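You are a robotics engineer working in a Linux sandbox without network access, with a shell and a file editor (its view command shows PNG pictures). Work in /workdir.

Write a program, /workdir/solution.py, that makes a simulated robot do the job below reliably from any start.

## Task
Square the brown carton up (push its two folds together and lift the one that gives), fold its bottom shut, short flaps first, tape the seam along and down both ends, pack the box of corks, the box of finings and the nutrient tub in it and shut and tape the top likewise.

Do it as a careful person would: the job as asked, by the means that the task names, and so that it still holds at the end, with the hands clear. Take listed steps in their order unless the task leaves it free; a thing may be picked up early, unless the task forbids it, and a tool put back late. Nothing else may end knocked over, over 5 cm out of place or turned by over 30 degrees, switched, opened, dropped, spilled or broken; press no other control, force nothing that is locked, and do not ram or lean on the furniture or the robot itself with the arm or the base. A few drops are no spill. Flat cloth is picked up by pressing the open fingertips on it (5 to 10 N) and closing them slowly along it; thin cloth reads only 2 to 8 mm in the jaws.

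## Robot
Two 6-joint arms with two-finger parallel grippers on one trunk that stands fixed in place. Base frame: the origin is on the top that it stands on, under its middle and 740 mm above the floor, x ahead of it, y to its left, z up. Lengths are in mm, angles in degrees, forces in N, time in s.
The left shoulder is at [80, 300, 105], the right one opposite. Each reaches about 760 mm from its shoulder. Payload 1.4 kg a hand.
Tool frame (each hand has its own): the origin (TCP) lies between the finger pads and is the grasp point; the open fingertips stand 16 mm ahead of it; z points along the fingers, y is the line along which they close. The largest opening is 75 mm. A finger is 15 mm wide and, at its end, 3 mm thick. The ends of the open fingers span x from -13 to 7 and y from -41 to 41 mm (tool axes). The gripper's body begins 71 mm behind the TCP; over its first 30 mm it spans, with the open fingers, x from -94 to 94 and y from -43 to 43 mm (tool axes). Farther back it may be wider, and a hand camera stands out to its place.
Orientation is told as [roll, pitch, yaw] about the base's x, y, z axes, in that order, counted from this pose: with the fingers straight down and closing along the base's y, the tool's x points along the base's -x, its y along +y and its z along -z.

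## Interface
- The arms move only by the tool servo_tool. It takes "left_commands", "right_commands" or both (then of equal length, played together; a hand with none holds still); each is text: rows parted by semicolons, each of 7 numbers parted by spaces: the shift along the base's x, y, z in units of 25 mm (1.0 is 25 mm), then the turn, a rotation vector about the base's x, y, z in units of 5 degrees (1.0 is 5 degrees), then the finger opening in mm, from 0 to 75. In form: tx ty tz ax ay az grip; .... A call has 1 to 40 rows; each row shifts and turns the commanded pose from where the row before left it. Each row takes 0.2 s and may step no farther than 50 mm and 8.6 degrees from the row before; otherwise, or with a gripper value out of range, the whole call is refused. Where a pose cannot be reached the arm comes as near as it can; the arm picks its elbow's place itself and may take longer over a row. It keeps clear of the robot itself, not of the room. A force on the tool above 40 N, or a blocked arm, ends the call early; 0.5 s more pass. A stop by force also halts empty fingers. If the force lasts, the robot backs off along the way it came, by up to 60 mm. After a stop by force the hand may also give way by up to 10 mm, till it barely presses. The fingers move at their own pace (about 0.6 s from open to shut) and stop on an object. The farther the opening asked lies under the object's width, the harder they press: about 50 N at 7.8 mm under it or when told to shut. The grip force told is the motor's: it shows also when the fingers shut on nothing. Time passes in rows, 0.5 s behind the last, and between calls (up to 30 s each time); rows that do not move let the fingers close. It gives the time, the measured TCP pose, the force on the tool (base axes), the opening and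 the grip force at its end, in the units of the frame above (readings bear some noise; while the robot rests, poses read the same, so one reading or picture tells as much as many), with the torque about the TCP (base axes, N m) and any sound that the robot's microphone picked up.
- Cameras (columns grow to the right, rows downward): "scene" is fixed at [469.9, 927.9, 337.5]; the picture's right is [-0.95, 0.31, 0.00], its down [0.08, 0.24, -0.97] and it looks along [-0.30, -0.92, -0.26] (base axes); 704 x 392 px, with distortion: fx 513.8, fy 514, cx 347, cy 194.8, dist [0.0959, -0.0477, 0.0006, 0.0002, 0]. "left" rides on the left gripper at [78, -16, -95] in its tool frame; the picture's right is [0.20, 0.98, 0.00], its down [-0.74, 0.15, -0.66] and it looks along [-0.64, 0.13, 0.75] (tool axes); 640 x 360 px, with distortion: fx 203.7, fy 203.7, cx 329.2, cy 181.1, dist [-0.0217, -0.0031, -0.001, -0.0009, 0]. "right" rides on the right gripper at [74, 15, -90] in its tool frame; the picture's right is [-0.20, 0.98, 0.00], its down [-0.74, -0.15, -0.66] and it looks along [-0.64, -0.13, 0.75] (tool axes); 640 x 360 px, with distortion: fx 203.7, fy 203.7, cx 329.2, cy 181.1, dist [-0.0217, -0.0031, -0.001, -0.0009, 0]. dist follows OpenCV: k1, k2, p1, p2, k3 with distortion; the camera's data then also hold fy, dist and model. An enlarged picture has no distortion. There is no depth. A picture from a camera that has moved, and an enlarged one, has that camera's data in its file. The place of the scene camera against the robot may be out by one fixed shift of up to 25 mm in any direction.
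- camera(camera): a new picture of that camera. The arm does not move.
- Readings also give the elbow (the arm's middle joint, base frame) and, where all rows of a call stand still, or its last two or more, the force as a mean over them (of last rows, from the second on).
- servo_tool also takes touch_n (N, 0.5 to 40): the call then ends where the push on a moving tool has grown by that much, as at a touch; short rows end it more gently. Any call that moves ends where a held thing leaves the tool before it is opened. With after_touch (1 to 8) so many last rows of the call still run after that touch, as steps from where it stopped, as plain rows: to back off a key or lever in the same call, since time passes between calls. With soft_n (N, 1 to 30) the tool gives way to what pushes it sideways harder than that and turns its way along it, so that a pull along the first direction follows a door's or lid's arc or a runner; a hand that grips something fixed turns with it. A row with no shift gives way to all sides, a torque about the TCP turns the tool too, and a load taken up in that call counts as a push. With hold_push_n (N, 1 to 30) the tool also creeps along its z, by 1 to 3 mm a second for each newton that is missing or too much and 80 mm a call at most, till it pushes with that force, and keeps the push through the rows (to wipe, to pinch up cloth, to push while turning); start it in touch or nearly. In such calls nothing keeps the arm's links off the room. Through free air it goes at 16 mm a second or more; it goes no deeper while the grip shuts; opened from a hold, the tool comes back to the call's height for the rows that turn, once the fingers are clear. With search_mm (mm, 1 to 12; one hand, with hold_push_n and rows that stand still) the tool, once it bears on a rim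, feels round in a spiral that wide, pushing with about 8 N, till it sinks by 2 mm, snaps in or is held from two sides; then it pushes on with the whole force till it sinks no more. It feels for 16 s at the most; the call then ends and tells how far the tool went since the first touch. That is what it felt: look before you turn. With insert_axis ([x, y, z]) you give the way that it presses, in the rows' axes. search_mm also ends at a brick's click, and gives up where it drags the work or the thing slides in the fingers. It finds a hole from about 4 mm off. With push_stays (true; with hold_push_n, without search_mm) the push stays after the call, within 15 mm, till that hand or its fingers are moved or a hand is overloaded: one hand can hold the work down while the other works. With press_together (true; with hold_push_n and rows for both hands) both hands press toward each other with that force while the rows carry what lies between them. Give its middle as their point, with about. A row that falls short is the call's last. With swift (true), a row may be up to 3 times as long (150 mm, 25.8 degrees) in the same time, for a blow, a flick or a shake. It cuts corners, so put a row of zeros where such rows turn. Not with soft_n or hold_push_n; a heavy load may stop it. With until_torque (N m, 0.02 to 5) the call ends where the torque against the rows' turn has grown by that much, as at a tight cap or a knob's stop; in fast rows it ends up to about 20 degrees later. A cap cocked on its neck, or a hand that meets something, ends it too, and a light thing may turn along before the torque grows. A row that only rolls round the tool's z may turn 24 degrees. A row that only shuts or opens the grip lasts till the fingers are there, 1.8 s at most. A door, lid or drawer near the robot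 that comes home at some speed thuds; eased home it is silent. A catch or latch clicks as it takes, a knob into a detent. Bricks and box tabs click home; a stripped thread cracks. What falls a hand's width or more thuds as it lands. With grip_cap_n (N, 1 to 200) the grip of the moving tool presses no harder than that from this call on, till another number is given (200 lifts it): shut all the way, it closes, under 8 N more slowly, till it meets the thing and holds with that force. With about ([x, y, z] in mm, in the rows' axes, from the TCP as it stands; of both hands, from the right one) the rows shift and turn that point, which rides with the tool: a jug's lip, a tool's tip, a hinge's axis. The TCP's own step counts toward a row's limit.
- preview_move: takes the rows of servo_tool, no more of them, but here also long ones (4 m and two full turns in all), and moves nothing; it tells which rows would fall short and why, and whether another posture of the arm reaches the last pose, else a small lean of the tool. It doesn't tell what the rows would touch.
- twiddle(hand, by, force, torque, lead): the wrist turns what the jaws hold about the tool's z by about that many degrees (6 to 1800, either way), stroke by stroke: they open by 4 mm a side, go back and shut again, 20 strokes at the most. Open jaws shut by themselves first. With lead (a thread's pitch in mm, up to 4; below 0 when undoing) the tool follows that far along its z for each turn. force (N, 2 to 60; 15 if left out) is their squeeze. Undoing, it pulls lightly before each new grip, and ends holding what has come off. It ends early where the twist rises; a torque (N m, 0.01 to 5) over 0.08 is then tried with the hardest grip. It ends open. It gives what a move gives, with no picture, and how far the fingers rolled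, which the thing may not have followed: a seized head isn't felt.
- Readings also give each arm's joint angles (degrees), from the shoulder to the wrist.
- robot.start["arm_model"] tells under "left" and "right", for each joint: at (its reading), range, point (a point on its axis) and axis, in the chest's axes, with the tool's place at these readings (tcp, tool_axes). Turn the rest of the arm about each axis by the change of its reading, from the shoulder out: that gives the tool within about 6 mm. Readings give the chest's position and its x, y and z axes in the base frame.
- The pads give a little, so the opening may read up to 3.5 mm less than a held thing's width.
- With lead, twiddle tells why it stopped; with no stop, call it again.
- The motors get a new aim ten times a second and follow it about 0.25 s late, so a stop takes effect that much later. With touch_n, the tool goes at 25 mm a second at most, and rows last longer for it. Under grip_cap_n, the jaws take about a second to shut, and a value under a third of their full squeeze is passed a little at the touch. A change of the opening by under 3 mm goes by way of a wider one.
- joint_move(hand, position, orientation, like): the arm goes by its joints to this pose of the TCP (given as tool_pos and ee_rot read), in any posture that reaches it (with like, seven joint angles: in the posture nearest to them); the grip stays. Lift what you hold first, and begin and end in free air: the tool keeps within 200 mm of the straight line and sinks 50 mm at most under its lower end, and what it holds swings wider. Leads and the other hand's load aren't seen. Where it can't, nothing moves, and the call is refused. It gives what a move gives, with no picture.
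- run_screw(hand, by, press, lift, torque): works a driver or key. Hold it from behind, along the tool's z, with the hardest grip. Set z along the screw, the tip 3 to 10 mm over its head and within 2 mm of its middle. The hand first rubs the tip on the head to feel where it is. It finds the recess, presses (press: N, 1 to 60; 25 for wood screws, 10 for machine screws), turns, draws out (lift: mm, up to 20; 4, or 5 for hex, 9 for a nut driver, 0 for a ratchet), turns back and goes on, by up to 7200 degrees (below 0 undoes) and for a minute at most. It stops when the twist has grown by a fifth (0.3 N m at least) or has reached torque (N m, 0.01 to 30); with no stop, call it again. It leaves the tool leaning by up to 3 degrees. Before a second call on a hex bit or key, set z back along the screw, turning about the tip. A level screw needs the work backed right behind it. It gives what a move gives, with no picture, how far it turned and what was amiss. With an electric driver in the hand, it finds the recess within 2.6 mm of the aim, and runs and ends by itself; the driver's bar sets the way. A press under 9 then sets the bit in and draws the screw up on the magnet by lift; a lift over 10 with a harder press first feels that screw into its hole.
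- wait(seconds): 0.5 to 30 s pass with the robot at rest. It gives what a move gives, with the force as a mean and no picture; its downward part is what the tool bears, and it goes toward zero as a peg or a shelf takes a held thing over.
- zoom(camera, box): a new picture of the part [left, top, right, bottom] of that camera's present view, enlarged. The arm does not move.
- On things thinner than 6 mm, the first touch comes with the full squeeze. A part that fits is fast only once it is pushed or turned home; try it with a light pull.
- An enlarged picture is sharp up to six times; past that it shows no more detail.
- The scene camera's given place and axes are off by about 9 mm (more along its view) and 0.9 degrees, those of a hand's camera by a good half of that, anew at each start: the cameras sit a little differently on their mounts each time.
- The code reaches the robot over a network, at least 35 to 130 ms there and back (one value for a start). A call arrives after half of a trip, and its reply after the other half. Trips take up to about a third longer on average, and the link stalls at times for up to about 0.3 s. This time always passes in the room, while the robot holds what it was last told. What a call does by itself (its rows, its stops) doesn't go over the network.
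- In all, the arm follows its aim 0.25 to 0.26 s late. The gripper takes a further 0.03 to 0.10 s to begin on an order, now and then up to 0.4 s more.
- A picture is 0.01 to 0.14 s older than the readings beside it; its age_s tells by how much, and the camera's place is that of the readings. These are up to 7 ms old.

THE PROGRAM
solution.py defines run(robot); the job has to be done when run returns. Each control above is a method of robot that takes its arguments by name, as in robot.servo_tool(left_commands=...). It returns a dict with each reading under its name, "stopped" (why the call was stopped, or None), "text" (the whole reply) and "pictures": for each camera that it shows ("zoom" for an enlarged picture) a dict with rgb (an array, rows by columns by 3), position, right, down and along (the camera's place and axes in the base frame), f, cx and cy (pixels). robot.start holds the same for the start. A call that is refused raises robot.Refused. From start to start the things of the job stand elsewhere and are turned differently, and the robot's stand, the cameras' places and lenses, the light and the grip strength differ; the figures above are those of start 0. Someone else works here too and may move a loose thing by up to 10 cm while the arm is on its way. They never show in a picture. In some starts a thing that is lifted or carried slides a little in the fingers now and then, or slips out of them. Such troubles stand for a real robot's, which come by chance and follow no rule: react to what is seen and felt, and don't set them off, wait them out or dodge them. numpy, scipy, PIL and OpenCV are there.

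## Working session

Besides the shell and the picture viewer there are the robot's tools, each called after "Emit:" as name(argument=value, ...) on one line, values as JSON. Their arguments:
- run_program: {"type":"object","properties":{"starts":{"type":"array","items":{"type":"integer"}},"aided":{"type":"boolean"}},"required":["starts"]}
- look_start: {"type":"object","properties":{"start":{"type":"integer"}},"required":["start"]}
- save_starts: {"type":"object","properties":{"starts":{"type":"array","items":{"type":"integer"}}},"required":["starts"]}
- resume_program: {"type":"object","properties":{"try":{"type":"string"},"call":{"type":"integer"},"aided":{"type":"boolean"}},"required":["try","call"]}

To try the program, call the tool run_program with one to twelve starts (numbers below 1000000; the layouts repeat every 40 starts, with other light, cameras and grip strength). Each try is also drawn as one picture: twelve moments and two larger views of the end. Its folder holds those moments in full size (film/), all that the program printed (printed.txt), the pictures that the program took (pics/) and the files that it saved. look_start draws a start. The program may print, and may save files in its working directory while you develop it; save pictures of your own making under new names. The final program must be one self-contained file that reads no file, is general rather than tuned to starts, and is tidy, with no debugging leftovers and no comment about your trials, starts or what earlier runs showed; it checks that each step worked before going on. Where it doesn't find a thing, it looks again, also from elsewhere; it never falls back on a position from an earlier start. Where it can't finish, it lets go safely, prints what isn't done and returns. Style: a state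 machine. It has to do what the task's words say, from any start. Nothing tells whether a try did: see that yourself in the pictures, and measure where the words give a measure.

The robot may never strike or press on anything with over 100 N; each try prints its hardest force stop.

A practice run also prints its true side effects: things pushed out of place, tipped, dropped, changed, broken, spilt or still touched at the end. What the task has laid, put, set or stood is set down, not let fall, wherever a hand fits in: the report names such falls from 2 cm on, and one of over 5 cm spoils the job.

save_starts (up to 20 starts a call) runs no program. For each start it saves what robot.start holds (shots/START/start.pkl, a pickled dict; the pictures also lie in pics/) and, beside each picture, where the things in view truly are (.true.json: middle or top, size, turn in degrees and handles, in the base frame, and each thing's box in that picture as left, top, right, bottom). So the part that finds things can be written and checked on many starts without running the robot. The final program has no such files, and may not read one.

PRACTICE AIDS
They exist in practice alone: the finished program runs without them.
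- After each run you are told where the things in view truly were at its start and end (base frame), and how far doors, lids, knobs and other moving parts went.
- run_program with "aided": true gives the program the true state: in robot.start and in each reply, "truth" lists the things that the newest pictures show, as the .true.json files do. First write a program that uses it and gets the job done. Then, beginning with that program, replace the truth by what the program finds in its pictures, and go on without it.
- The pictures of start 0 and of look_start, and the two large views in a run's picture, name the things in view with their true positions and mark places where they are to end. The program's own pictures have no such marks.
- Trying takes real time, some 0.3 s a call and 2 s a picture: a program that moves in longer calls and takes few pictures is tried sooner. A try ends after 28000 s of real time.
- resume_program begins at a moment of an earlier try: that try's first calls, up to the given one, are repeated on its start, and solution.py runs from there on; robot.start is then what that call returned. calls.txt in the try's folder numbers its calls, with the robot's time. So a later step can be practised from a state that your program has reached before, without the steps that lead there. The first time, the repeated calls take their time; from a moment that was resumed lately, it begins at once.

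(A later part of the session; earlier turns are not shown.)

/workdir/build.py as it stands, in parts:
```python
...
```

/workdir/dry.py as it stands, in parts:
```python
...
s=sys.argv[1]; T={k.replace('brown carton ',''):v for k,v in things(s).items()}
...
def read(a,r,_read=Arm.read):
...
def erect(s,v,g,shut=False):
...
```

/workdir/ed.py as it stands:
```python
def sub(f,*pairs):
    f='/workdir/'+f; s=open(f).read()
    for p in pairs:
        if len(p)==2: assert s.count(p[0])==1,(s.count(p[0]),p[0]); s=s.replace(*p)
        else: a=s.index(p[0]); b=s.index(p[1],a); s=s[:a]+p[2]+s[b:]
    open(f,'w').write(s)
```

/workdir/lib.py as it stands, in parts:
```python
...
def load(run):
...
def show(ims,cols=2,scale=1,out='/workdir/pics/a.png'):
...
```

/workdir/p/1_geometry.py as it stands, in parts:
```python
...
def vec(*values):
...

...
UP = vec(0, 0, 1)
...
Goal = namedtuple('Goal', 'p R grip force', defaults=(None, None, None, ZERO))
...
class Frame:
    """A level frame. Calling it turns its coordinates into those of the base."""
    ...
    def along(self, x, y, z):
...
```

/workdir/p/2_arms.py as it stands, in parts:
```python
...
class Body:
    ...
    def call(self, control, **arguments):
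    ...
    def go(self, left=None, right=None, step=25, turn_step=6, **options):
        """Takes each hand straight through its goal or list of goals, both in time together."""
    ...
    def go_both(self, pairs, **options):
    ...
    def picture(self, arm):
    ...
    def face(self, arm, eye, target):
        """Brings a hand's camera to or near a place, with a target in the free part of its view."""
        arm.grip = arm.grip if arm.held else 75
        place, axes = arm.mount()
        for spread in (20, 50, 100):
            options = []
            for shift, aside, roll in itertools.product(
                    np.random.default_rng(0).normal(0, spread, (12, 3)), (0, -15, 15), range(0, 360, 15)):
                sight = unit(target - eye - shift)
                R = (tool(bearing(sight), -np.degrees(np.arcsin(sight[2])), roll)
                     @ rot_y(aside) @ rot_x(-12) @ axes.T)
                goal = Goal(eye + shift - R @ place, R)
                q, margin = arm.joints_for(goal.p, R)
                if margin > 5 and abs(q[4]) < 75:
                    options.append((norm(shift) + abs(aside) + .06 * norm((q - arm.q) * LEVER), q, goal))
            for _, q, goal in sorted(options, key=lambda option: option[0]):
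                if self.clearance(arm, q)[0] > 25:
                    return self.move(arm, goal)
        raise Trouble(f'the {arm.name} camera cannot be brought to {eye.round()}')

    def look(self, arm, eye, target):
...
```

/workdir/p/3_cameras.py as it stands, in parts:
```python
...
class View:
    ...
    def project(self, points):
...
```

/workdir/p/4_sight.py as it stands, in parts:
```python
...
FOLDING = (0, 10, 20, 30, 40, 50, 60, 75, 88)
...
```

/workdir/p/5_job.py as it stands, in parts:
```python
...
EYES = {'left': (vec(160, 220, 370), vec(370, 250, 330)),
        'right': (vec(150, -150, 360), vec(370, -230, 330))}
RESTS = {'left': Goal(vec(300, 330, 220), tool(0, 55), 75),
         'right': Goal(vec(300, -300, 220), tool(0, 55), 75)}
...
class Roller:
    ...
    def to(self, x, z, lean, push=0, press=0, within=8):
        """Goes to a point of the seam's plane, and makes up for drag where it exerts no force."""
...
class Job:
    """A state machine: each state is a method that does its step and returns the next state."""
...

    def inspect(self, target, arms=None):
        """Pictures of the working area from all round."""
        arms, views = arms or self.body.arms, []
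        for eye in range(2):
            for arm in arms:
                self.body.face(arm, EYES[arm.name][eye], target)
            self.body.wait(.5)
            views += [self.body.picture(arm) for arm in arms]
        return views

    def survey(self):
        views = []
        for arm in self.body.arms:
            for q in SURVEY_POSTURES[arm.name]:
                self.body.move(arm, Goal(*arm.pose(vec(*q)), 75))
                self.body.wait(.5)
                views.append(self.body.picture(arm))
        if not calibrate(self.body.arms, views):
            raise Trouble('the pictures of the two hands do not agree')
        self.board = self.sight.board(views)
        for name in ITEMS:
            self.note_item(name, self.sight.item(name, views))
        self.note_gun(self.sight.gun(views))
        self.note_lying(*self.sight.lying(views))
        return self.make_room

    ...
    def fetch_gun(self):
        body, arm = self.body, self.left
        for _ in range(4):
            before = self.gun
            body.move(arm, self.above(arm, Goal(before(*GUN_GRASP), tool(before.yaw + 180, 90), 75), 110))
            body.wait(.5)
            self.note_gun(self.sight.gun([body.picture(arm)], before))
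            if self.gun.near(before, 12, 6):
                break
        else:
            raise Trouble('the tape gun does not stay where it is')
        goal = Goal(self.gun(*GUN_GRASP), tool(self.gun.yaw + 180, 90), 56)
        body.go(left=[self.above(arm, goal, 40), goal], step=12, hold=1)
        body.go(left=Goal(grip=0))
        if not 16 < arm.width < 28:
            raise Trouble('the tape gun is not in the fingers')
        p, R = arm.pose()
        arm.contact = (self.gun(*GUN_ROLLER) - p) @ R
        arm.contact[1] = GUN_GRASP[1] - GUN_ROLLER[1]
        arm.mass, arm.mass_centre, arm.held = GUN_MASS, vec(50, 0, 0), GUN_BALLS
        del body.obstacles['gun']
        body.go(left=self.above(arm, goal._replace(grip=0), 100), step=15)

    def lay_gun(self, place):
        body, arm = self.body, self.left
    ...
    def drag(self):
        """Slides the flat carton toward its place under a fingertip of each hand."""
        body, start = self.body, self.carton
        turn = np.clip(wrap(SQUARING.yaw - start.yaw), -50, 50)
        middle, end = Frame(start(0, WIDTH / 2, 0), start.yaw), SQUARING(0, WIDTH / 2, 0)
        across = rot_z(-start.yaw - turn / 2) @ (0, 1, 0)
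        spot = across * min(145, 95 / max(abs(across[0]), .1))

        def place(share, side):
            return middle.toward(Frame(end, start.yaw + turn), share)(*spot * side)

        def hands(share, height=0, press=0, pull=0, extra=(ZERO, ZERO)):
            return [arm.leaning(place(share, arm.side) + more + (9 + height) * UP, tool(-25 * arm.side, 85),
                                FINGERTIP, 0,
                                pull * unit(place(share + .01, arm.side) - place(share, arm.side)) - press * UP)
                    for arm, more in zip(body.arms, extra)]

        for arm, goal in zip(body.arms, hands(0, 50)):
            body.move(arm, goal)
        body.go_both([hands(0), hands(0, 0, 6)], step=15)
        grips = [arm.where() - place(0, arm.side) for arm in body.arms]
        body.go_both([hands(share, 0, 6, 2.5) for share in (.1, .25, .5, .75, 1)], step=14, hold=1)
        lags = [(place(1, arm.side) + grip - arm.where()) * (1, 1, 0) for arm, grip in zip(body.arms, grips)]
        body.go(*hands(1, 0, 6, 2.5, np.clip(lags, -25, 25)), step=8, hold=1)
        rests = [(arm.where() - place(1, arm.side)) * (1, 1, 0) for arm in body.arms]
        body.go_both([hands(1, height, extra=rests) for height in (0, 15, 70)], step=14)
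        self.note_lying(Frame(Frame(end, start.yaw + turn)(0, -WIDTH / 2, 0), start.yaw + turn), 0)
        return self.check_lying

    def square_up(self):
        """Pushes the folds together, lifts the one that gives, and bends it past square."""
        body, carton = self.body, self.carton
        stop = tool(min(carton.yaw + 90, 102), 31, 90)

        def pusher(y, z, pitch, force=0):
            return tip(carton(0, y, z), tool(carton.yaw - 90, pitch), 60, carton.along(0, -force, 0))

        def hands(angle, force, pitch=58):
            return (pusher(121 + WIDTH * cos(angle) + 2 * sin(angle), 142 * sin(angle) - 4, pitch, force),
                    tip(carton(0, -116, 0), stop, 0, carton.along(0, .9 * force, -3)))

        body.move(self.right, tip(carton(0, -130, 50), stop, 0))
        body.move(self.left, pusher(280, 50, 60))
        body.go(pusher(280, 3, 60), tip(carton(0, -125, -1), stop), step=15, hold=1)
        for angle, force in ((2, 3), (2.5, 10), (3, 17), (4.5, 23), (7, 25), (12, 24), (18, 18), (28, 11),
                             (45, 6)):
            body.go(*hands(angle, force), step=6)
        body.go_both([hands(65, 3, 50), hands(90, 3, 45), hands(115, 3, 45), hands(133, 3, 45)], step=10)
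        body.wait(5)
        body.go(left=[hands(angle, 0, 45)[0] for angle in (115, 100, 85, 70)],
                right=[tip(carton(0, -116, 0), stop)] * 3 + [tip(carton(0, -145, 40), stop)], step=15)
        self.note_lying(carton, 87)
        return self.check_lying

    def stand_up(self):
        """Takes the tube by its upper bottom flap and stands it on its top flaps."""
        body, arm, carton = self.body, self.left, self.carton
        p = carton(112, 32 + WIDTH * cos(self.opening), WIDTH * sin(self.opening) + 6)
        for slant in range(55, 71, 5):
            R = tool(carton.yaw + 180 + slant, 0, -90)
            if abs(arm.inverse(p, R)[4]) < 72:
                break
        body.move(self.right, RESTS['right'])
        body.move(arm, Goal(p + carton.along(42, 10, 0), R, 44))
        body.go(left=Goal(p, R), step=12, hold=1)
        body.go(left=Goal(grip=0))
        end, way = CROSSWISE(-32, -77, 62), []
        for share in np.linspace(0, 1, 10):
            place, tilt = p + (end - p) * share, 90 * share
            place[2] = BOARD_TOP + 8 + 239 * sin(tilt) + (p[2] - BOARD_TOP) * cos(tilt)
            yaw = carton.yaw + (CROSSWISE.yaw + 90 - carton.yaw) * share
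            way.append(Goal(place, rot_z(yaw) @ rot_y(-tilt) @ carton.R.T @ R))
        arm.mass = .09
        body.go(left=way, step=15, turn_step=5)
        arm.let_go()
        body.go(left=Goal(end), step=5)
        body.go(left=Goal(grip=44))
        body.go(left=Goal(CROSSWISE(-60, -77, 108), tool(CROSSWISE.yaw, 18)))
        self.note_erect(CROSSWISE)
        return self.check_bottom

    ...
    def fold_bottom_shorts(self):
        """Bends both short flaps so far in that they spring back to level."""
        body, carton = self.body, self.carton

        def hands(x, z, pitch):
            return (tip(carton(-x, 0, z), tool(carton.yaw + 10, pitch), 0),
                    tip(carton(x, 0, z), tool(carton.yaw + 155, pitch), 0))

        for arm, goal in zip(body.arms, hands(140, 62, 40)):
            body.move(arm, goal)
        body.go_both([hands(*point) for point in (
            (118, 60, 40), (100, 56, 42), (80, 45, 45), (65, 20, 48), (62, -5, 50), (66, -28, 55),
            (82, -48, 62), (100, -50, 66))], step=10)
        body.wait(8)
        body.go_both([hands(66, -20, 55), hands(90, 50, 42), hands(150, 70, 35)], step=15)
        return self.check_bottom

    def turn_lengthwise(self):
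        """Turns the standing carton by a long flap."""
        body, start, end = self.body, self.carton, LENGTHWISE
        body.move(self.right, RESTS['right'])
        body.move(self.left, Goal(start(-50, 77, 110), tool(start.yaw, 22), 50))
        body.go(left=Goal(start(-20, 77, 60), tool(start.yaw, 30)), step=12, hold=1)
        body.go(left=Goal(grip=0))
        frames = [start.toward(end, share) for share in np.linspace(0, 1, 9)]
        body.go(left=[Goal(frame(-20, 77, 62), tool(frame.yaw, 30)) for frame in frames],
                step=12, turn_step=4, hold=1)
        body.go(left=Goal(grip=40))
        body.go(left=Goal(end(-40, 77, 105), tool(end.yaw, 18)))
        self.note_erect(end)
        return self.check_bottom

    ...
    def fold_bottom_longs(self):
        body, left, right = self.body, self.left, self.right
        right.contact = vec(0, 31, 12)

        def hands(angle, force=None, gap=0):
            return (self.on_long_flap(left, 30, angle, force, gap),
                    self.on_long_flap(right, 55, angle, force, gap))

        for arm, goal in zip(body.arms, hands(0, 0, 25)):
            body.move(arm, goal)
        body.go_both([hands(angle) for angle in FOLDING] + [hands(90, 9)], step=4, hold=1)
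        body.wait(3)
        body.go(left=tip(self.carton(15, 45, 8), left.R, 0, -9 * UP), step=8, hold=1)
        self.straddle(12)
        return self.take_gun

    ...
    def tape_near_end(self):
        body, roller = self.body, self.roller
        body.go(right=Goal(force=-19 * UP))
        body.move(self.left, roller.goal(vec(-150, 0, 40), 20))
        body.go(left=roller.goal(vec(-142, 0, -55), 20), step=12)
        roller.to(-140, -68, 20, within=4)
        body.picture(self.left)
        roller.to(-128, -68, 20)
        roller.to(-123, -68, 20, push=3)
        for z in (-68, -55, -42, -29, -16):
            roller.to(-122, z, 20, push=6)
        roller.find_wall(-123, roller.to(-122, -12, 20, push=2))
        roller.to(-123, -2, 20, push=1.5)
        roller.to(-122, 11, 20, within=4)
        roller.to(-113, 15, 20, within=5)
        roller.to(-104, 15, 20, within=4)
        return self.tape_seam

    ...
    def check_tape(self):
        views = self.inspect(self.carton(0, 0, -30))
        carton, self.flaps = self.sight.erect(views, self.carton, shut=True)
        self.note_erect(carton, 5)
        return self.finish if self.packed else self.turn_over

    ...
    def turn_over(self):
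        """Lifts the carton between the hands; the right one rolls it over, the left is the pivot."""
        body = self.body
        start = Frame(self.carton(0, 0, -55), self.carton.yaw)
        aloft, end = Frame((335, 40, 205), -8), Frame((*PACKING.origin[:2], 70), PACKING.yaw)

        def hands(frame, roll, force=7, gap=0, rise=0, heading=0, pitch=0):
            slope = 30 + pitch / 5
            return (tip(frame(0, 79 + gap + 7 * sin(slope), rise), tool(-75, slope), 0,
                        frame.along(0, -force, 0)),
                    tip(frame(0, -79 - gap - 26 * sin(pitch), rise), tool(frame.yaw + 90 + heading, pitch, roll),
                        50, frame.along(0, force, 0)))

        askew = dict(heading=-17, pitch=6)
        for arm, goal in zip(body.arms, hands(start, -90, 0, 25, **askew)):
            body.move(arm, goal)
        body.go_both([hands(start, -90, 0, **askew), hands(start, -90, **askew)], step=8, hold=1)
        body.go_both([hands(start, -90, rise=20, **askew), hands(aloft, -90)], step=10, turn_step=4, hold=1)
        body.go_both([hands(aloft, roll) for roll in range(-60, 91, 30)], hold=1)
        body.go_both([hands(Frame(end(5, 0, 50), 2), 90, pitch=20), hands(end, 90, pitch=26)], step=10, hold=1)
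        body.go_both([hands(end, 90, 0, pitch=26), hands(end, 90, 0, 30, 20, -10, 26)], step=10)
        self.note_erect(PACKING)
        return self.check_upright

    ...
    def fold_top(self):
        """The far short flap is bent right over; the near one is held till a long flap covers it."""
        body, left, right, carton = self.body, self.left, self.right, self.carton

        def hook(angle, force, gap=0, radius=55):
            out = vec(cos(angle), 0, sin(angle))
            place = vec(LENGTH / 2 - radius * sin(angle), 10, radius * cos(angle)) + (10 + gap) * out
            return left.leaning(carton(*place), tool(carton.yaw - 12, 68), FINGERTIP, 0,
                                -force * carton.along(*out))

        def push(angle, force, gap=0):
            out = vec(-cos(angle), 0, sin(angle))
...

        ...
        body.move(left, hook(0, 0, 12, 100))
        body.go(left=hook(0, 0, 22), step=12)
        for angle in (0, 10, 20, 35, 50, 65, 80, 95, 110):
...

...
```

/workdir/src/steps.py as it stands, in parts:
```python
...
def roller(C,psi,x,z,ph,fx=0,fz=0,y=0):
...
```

View /workdir/pics/a.png

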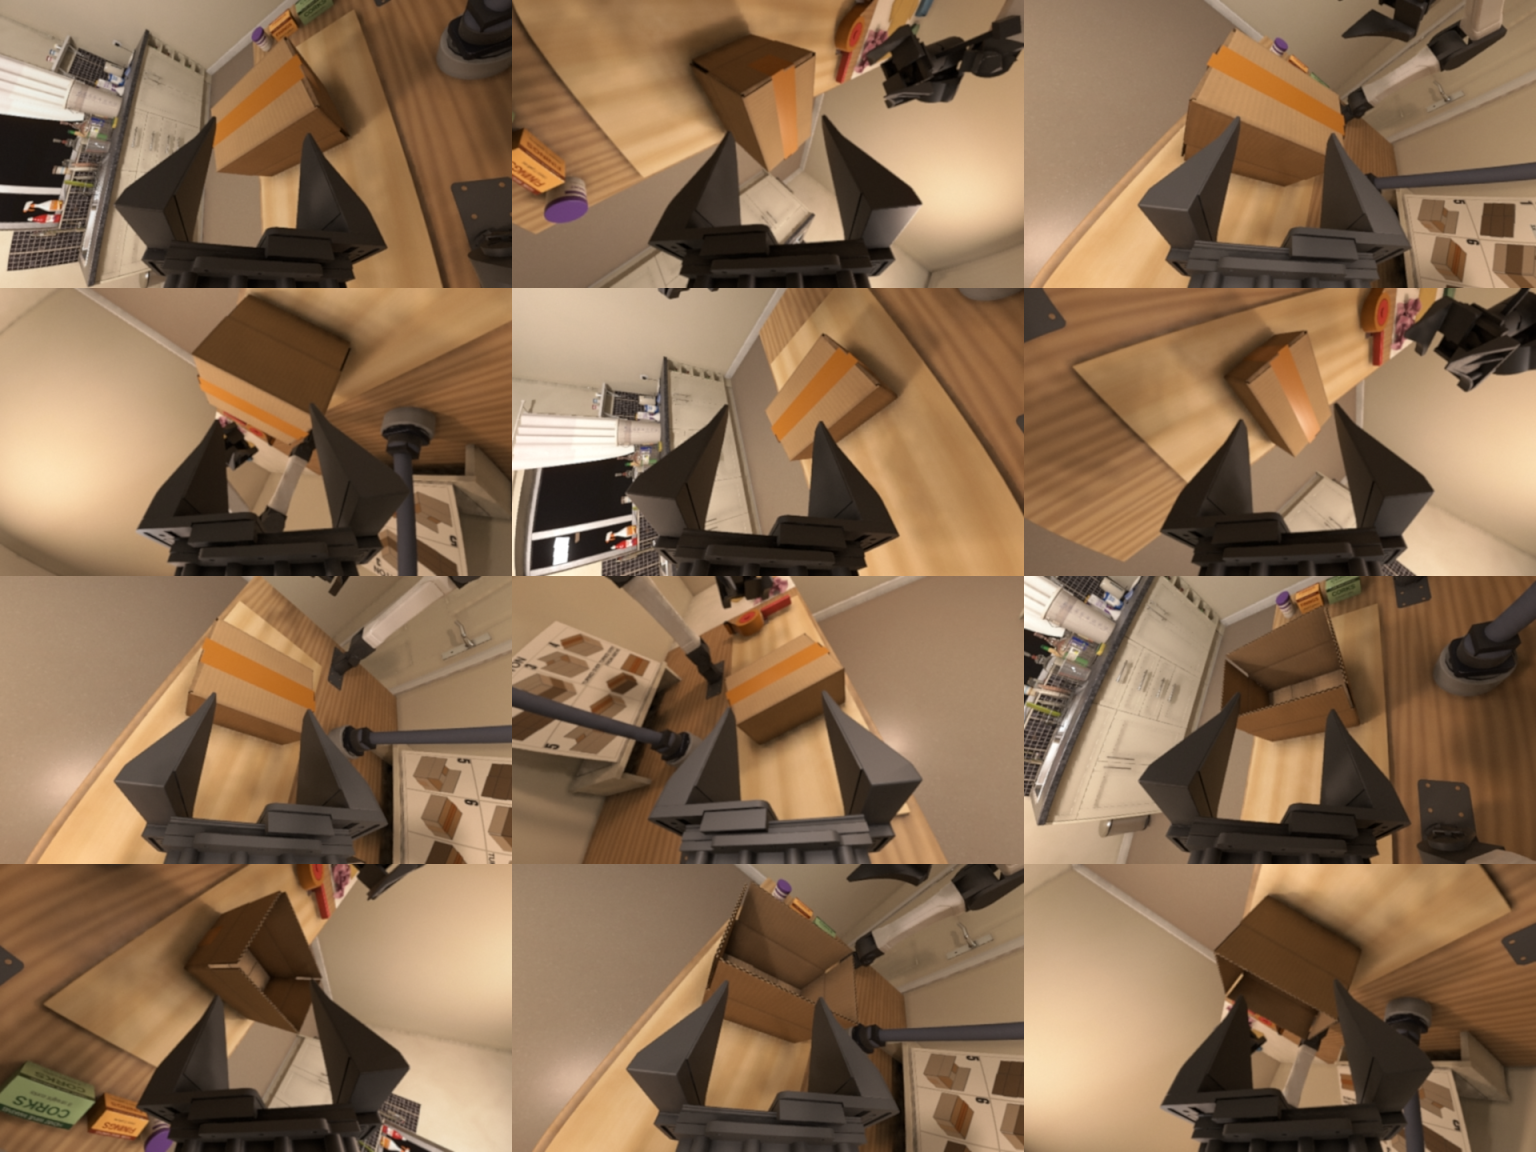

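```bash
cd /workdir && cat >> lib.py <<'E'
def rect(v,o,ex,ey,w,h,s=2):
    a,b=np.meshgrid(np.arange(-w/2,w/2,1/s),np.arange(-h/2,h/2,1/s)); P=o+a[...,None]*ex+b[...,None]*ey
    uv=v.project(P).astype(np.float32); return cv2.remap(v.rgb,uv[...,0],uv[...,1],cv2.INTER_CUBIC)
E
python3 - <<'E'
exec(open('lib.py').read())
d=load('056_start1'); V=d['views']; o=[]
for i,F in ((5,Frame((340,48,189),13.8)),(9,Frame((314,47,115),10.4)),(28,Frame((315,48,115),10.4)),(30,Frame((323,49,115),11.4))):
    o.append(rect(V[i],F(-114,0,-50),F.along(0,-1,0),-UP,200,150)*2.2)
show(o,4,.95)
E
```

```text
(no output)
```

View /workdir/pics/a.png

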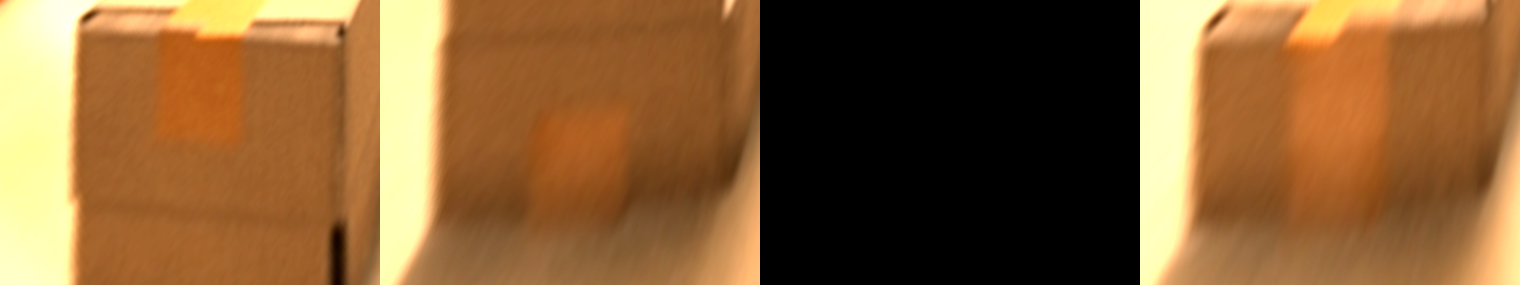

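```bash
cd /workdir && python3 - <<'E'
import cv2
im=cv2.imread('runs/056_start1/film.png'); print(im.shape); h=im.shape[0]; cv2.imwrite('pics/a.png',im[int(h*.58):])
E
grep -E "tape_seam:" runs/056*/log.txt | awk '{print $1,$3,$4,$5,$(NF-2),$(NF-1),$NF}' | grep "L(" | tr '\n' ';'
```

```text
(1000, 1280, 3)
277 L(239 28 203) 138) y13 rip;278 L(239 30 203) 48 138) y13;279 L(246 35 202) 48 138) y13;280 L(248 35 201) 48 138) y13;281 L(264 36 202) y13 rip NEAR!-8;282 L(273 34 202) 138) y13 NEAR!-5;285 L(278 35 201) 48 138) y13;286 L(298 43 201) 138) y13 rip;287 L(327 48 201) y13 rip NEAR!0;288 L(358 53 200) y13 rip NEAR!0;289 L(387 58 200) y13 rip, rip;290 L(415 62 199) 138) y13 rip;291 L(432 67 199) 138) y13 rip;292 L(446 70 200) 138) y13 rip;293 L(449 70 202) 48 138) y13;455 L(219 31 128) 64) y11 rip;456 L(220 31 127) 50 64) y11;457 L(221 33 127) 50 64) y11;458 L(228 36 127) 50 64) y11;459 L(233 34 127) 64) y11 NEAR!4;460 L(247 34 127) y11 rip NEAR!-9;461 L(259 32 127) y11 rip NEAR!-6;464 L(263 34 127) 50 64) y11;465 L(282 43 126) 64) y11 rip;466 L(307 46 126) y11 rip NEAR!0;467 L(339 53 125) y11 rip NEAR!1;468 L(366 58 125) y11 rip, rip;469 L(400 62 125) 64) y11 rip;470 L(416 66 124) 64) y11 rip;471 L(430 69 125) 50 64) y11;472 L(429 68 126) 50 64) y11;473 L(428 67 126) 50 64) y11;474 L(437 69 127) 50 64) y11;
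```

View /workdir/pics/a.png

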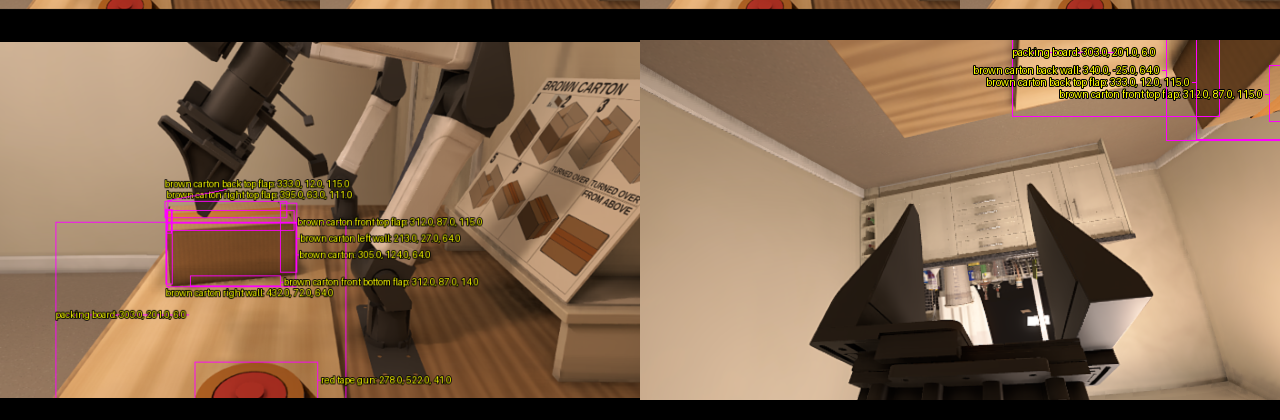

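```bash
cd /workdir && python3 - <<'E'
exec(open('lib.py').read())
d=load('056_start1'); V=d['views']
a=V[32].rgb[50:260,0:230]; b=V[31].rgb[200:360,480:640]; c=V[6].rgb[230:360,480:640]
show([a,b,c],3,2.3)
E
```

```text
(no output)
```

View /workdir/pics/a.png

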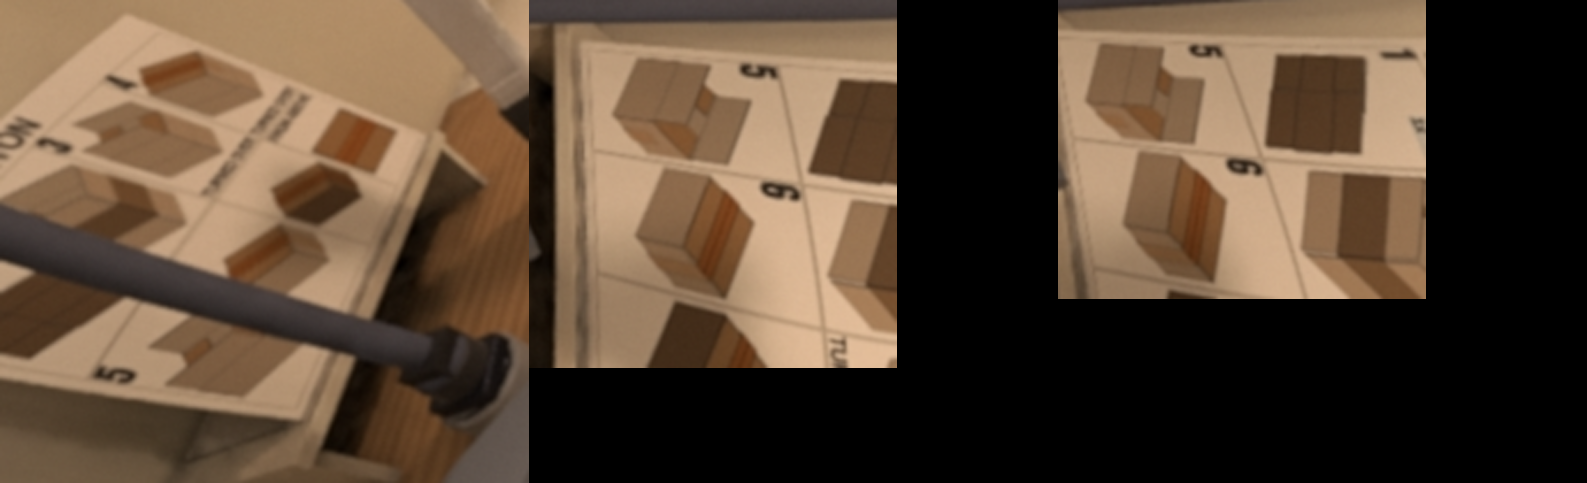

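```bash
cd /workdir && python3 - <<'E'
from ed import sub
sub('p/2_arms.py',("(0, -15, 15), range(0, 360, 15)","(0, -15, 15, -35, 35), range(0, 360, 15)"))
sub('p/5_job.py',
("RESTS = {","""END_EYES = {'left': (vec(330, 250, 360), vec(560, 290, 250)),
            'right': (vec(330, -230, 350), vec(70, -150, 280))}
RESTS = {"""),
("def inspect(self, target, arms=None):","def inspect(self, target, arms=None, eyes=EYES):"),
("self.body.face(arm, EYES[arm.name][eye], target)","self.body.face(arm, eyes[arm.name][eye], target)"),
("    def survey(self):","""    def confirm(self, *arms):
        [self.body.picture(arm) for arm in arms]

    def survey(self):"""),
("        body.go_both([hands(0), hands(0, 0, 6)]","        self.confirm(*body.arms)\n        body.go_both([hands(0), hands(0, 0, 6)]"),
("        body.go(pusher(280, 3, 60)","        self.confirm(*body.arms)\n        body.go(pusher(280, 3, 60)"),
("        body.go(left=Goal(p, R), step=12","        self.confirm(*body.arms)\n        body.go(left=Goal(p, R), step=12"),
("        body.go_both([hands(*point) for","        self.confirm(*body.arms)\n        body.go_both([hands(*point) for"),
("        body.go(left=Goal(start(-20, 77, 60)","        self.confirm(*body.arms)\n        body.go(left=Goal(start(-20, 77, 60)"),
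("        body.go_both([hands(angle) for angle in FOLDING]","        self.confirm(*body.arms)\n        body.go_both([hands(angle) for angle in FOLDING]"),
("        body.go_both([hands(start, -90, 0, **askew)","        self.confirm(*body.arms)\n        body.go_both([hands(start, -90, 0, **askew)"),
("        body.go(left=hook(0, 0, 22)","        self.confirm(*body.arms)\n        body.go(left=hook(0, 0, 22)"),
("goal._replace(grip=0), 100), step=15)\n","goal._replace(grip=0), 100), step=15)\n        body.picture(arm)\n"),
("""        roller.to(-140, -68, 20, within=4)
        body.picture(self.left)
        roller.to(-128, -68, 20)
        roller.to(-123, -68, 20, push=3)
        for z in (-68, -55, -42, -29, -16):""","""        roller.to(-140, -56, 20, within=4)
        body.picture(self.left)
        roller.to(-128, -56, 20)
        roller.to(-123, -56, 20, push=3)
        for z in (-56, -43, -29, -16):"""),
("views = self.inspect(self.carton(0, 0, -30))\n        carton, self.flaps = self.sight.erect(views, self.carton, shut=True)","views = self.inspect(self.carton(0, 0, -30), eyes=END_EYES)\n        carton, self.flaps = self.sight.erect(views, self.carton, shut=True)"))
E
cat > dev/x_poster.py <<'E'
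_fin=Job.finish
def finish(s):
    _fin(s)
    v=s.body.look(s.left,vec(200,250,400),vec(-50,150,200))
    for k,y in enumerate((40,170,300)):
        u,w=v.project(vec(-170,y,240)); u=np.clip(u,100,540); w=np.clip(w,57,303)
        r=s.body.call('zoom',camera='left',box=[int(u-100),int(w-56),int(u+100),int(w+56)]); cv2.imwrite('poster%d.jpg'%k,np.array(r['pictures']['zoom']['rgb'],np.uint8)[...,::-1])
Job.finish=finish
E
./build.py truth=all extra=dev/x_poster.py && python3 dry.py 2 1 | tail -n 14; grep -A5 "== .* check_tape" /tmp/dry2/log.txt | head -8
```

```text
FAILED in finish 'zoom'
2 calls 522 finish! tape_seam:1179    NEAR!1; tape_seam:1179    NEAR!1; tape_seam:1179    NEAR!0; tape_seam:1179    NEAR!0; TROUBLE! Traceback (most recent call last):
    while state: state=job.enter(state)
                       ~~~~~~~~~^^^^^^^
  File "/workdir/solution.py", line 1415, in enter
    return _enter(s,state)
  File "/workdir/solution.py", line 759, in enter
    return state()
  File "/workdir/solution.py", line 1471, in finish
    r=s.body.call('zoom',camera='left',box=[int(u-100),int(w-56),int(u+100),int(w+56)]); cv2.imwrite('poster%d.jpg'%k,np.array(r['pictures']['zoom']['rgb'],np.uint8)[...,::-1])
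                                                                                                                               ~~~~~~~~~~~~~^^^^^^^^
KeyError: 'zoom'


== 328 check_tape t=0 real 12
  329 inspect:786 L(317 150 282) e(0 0 0) r(0 0 0) w75.0 |   
  330 inspect:786 R(317 -124 294) e(0 0 0) r(0 0 0) w75.0 |   
  335 inspect:786 L(495 201 148) e(0 0 0) r(0 0 0) w75.0 |   
  336 inspect:786 R(174 -80 256) e(0 0 0) r(0 0 0) w75.0 |   
== 339 turn_over t=0 real 13
--
== 504 check_tape t=0 real 18
```

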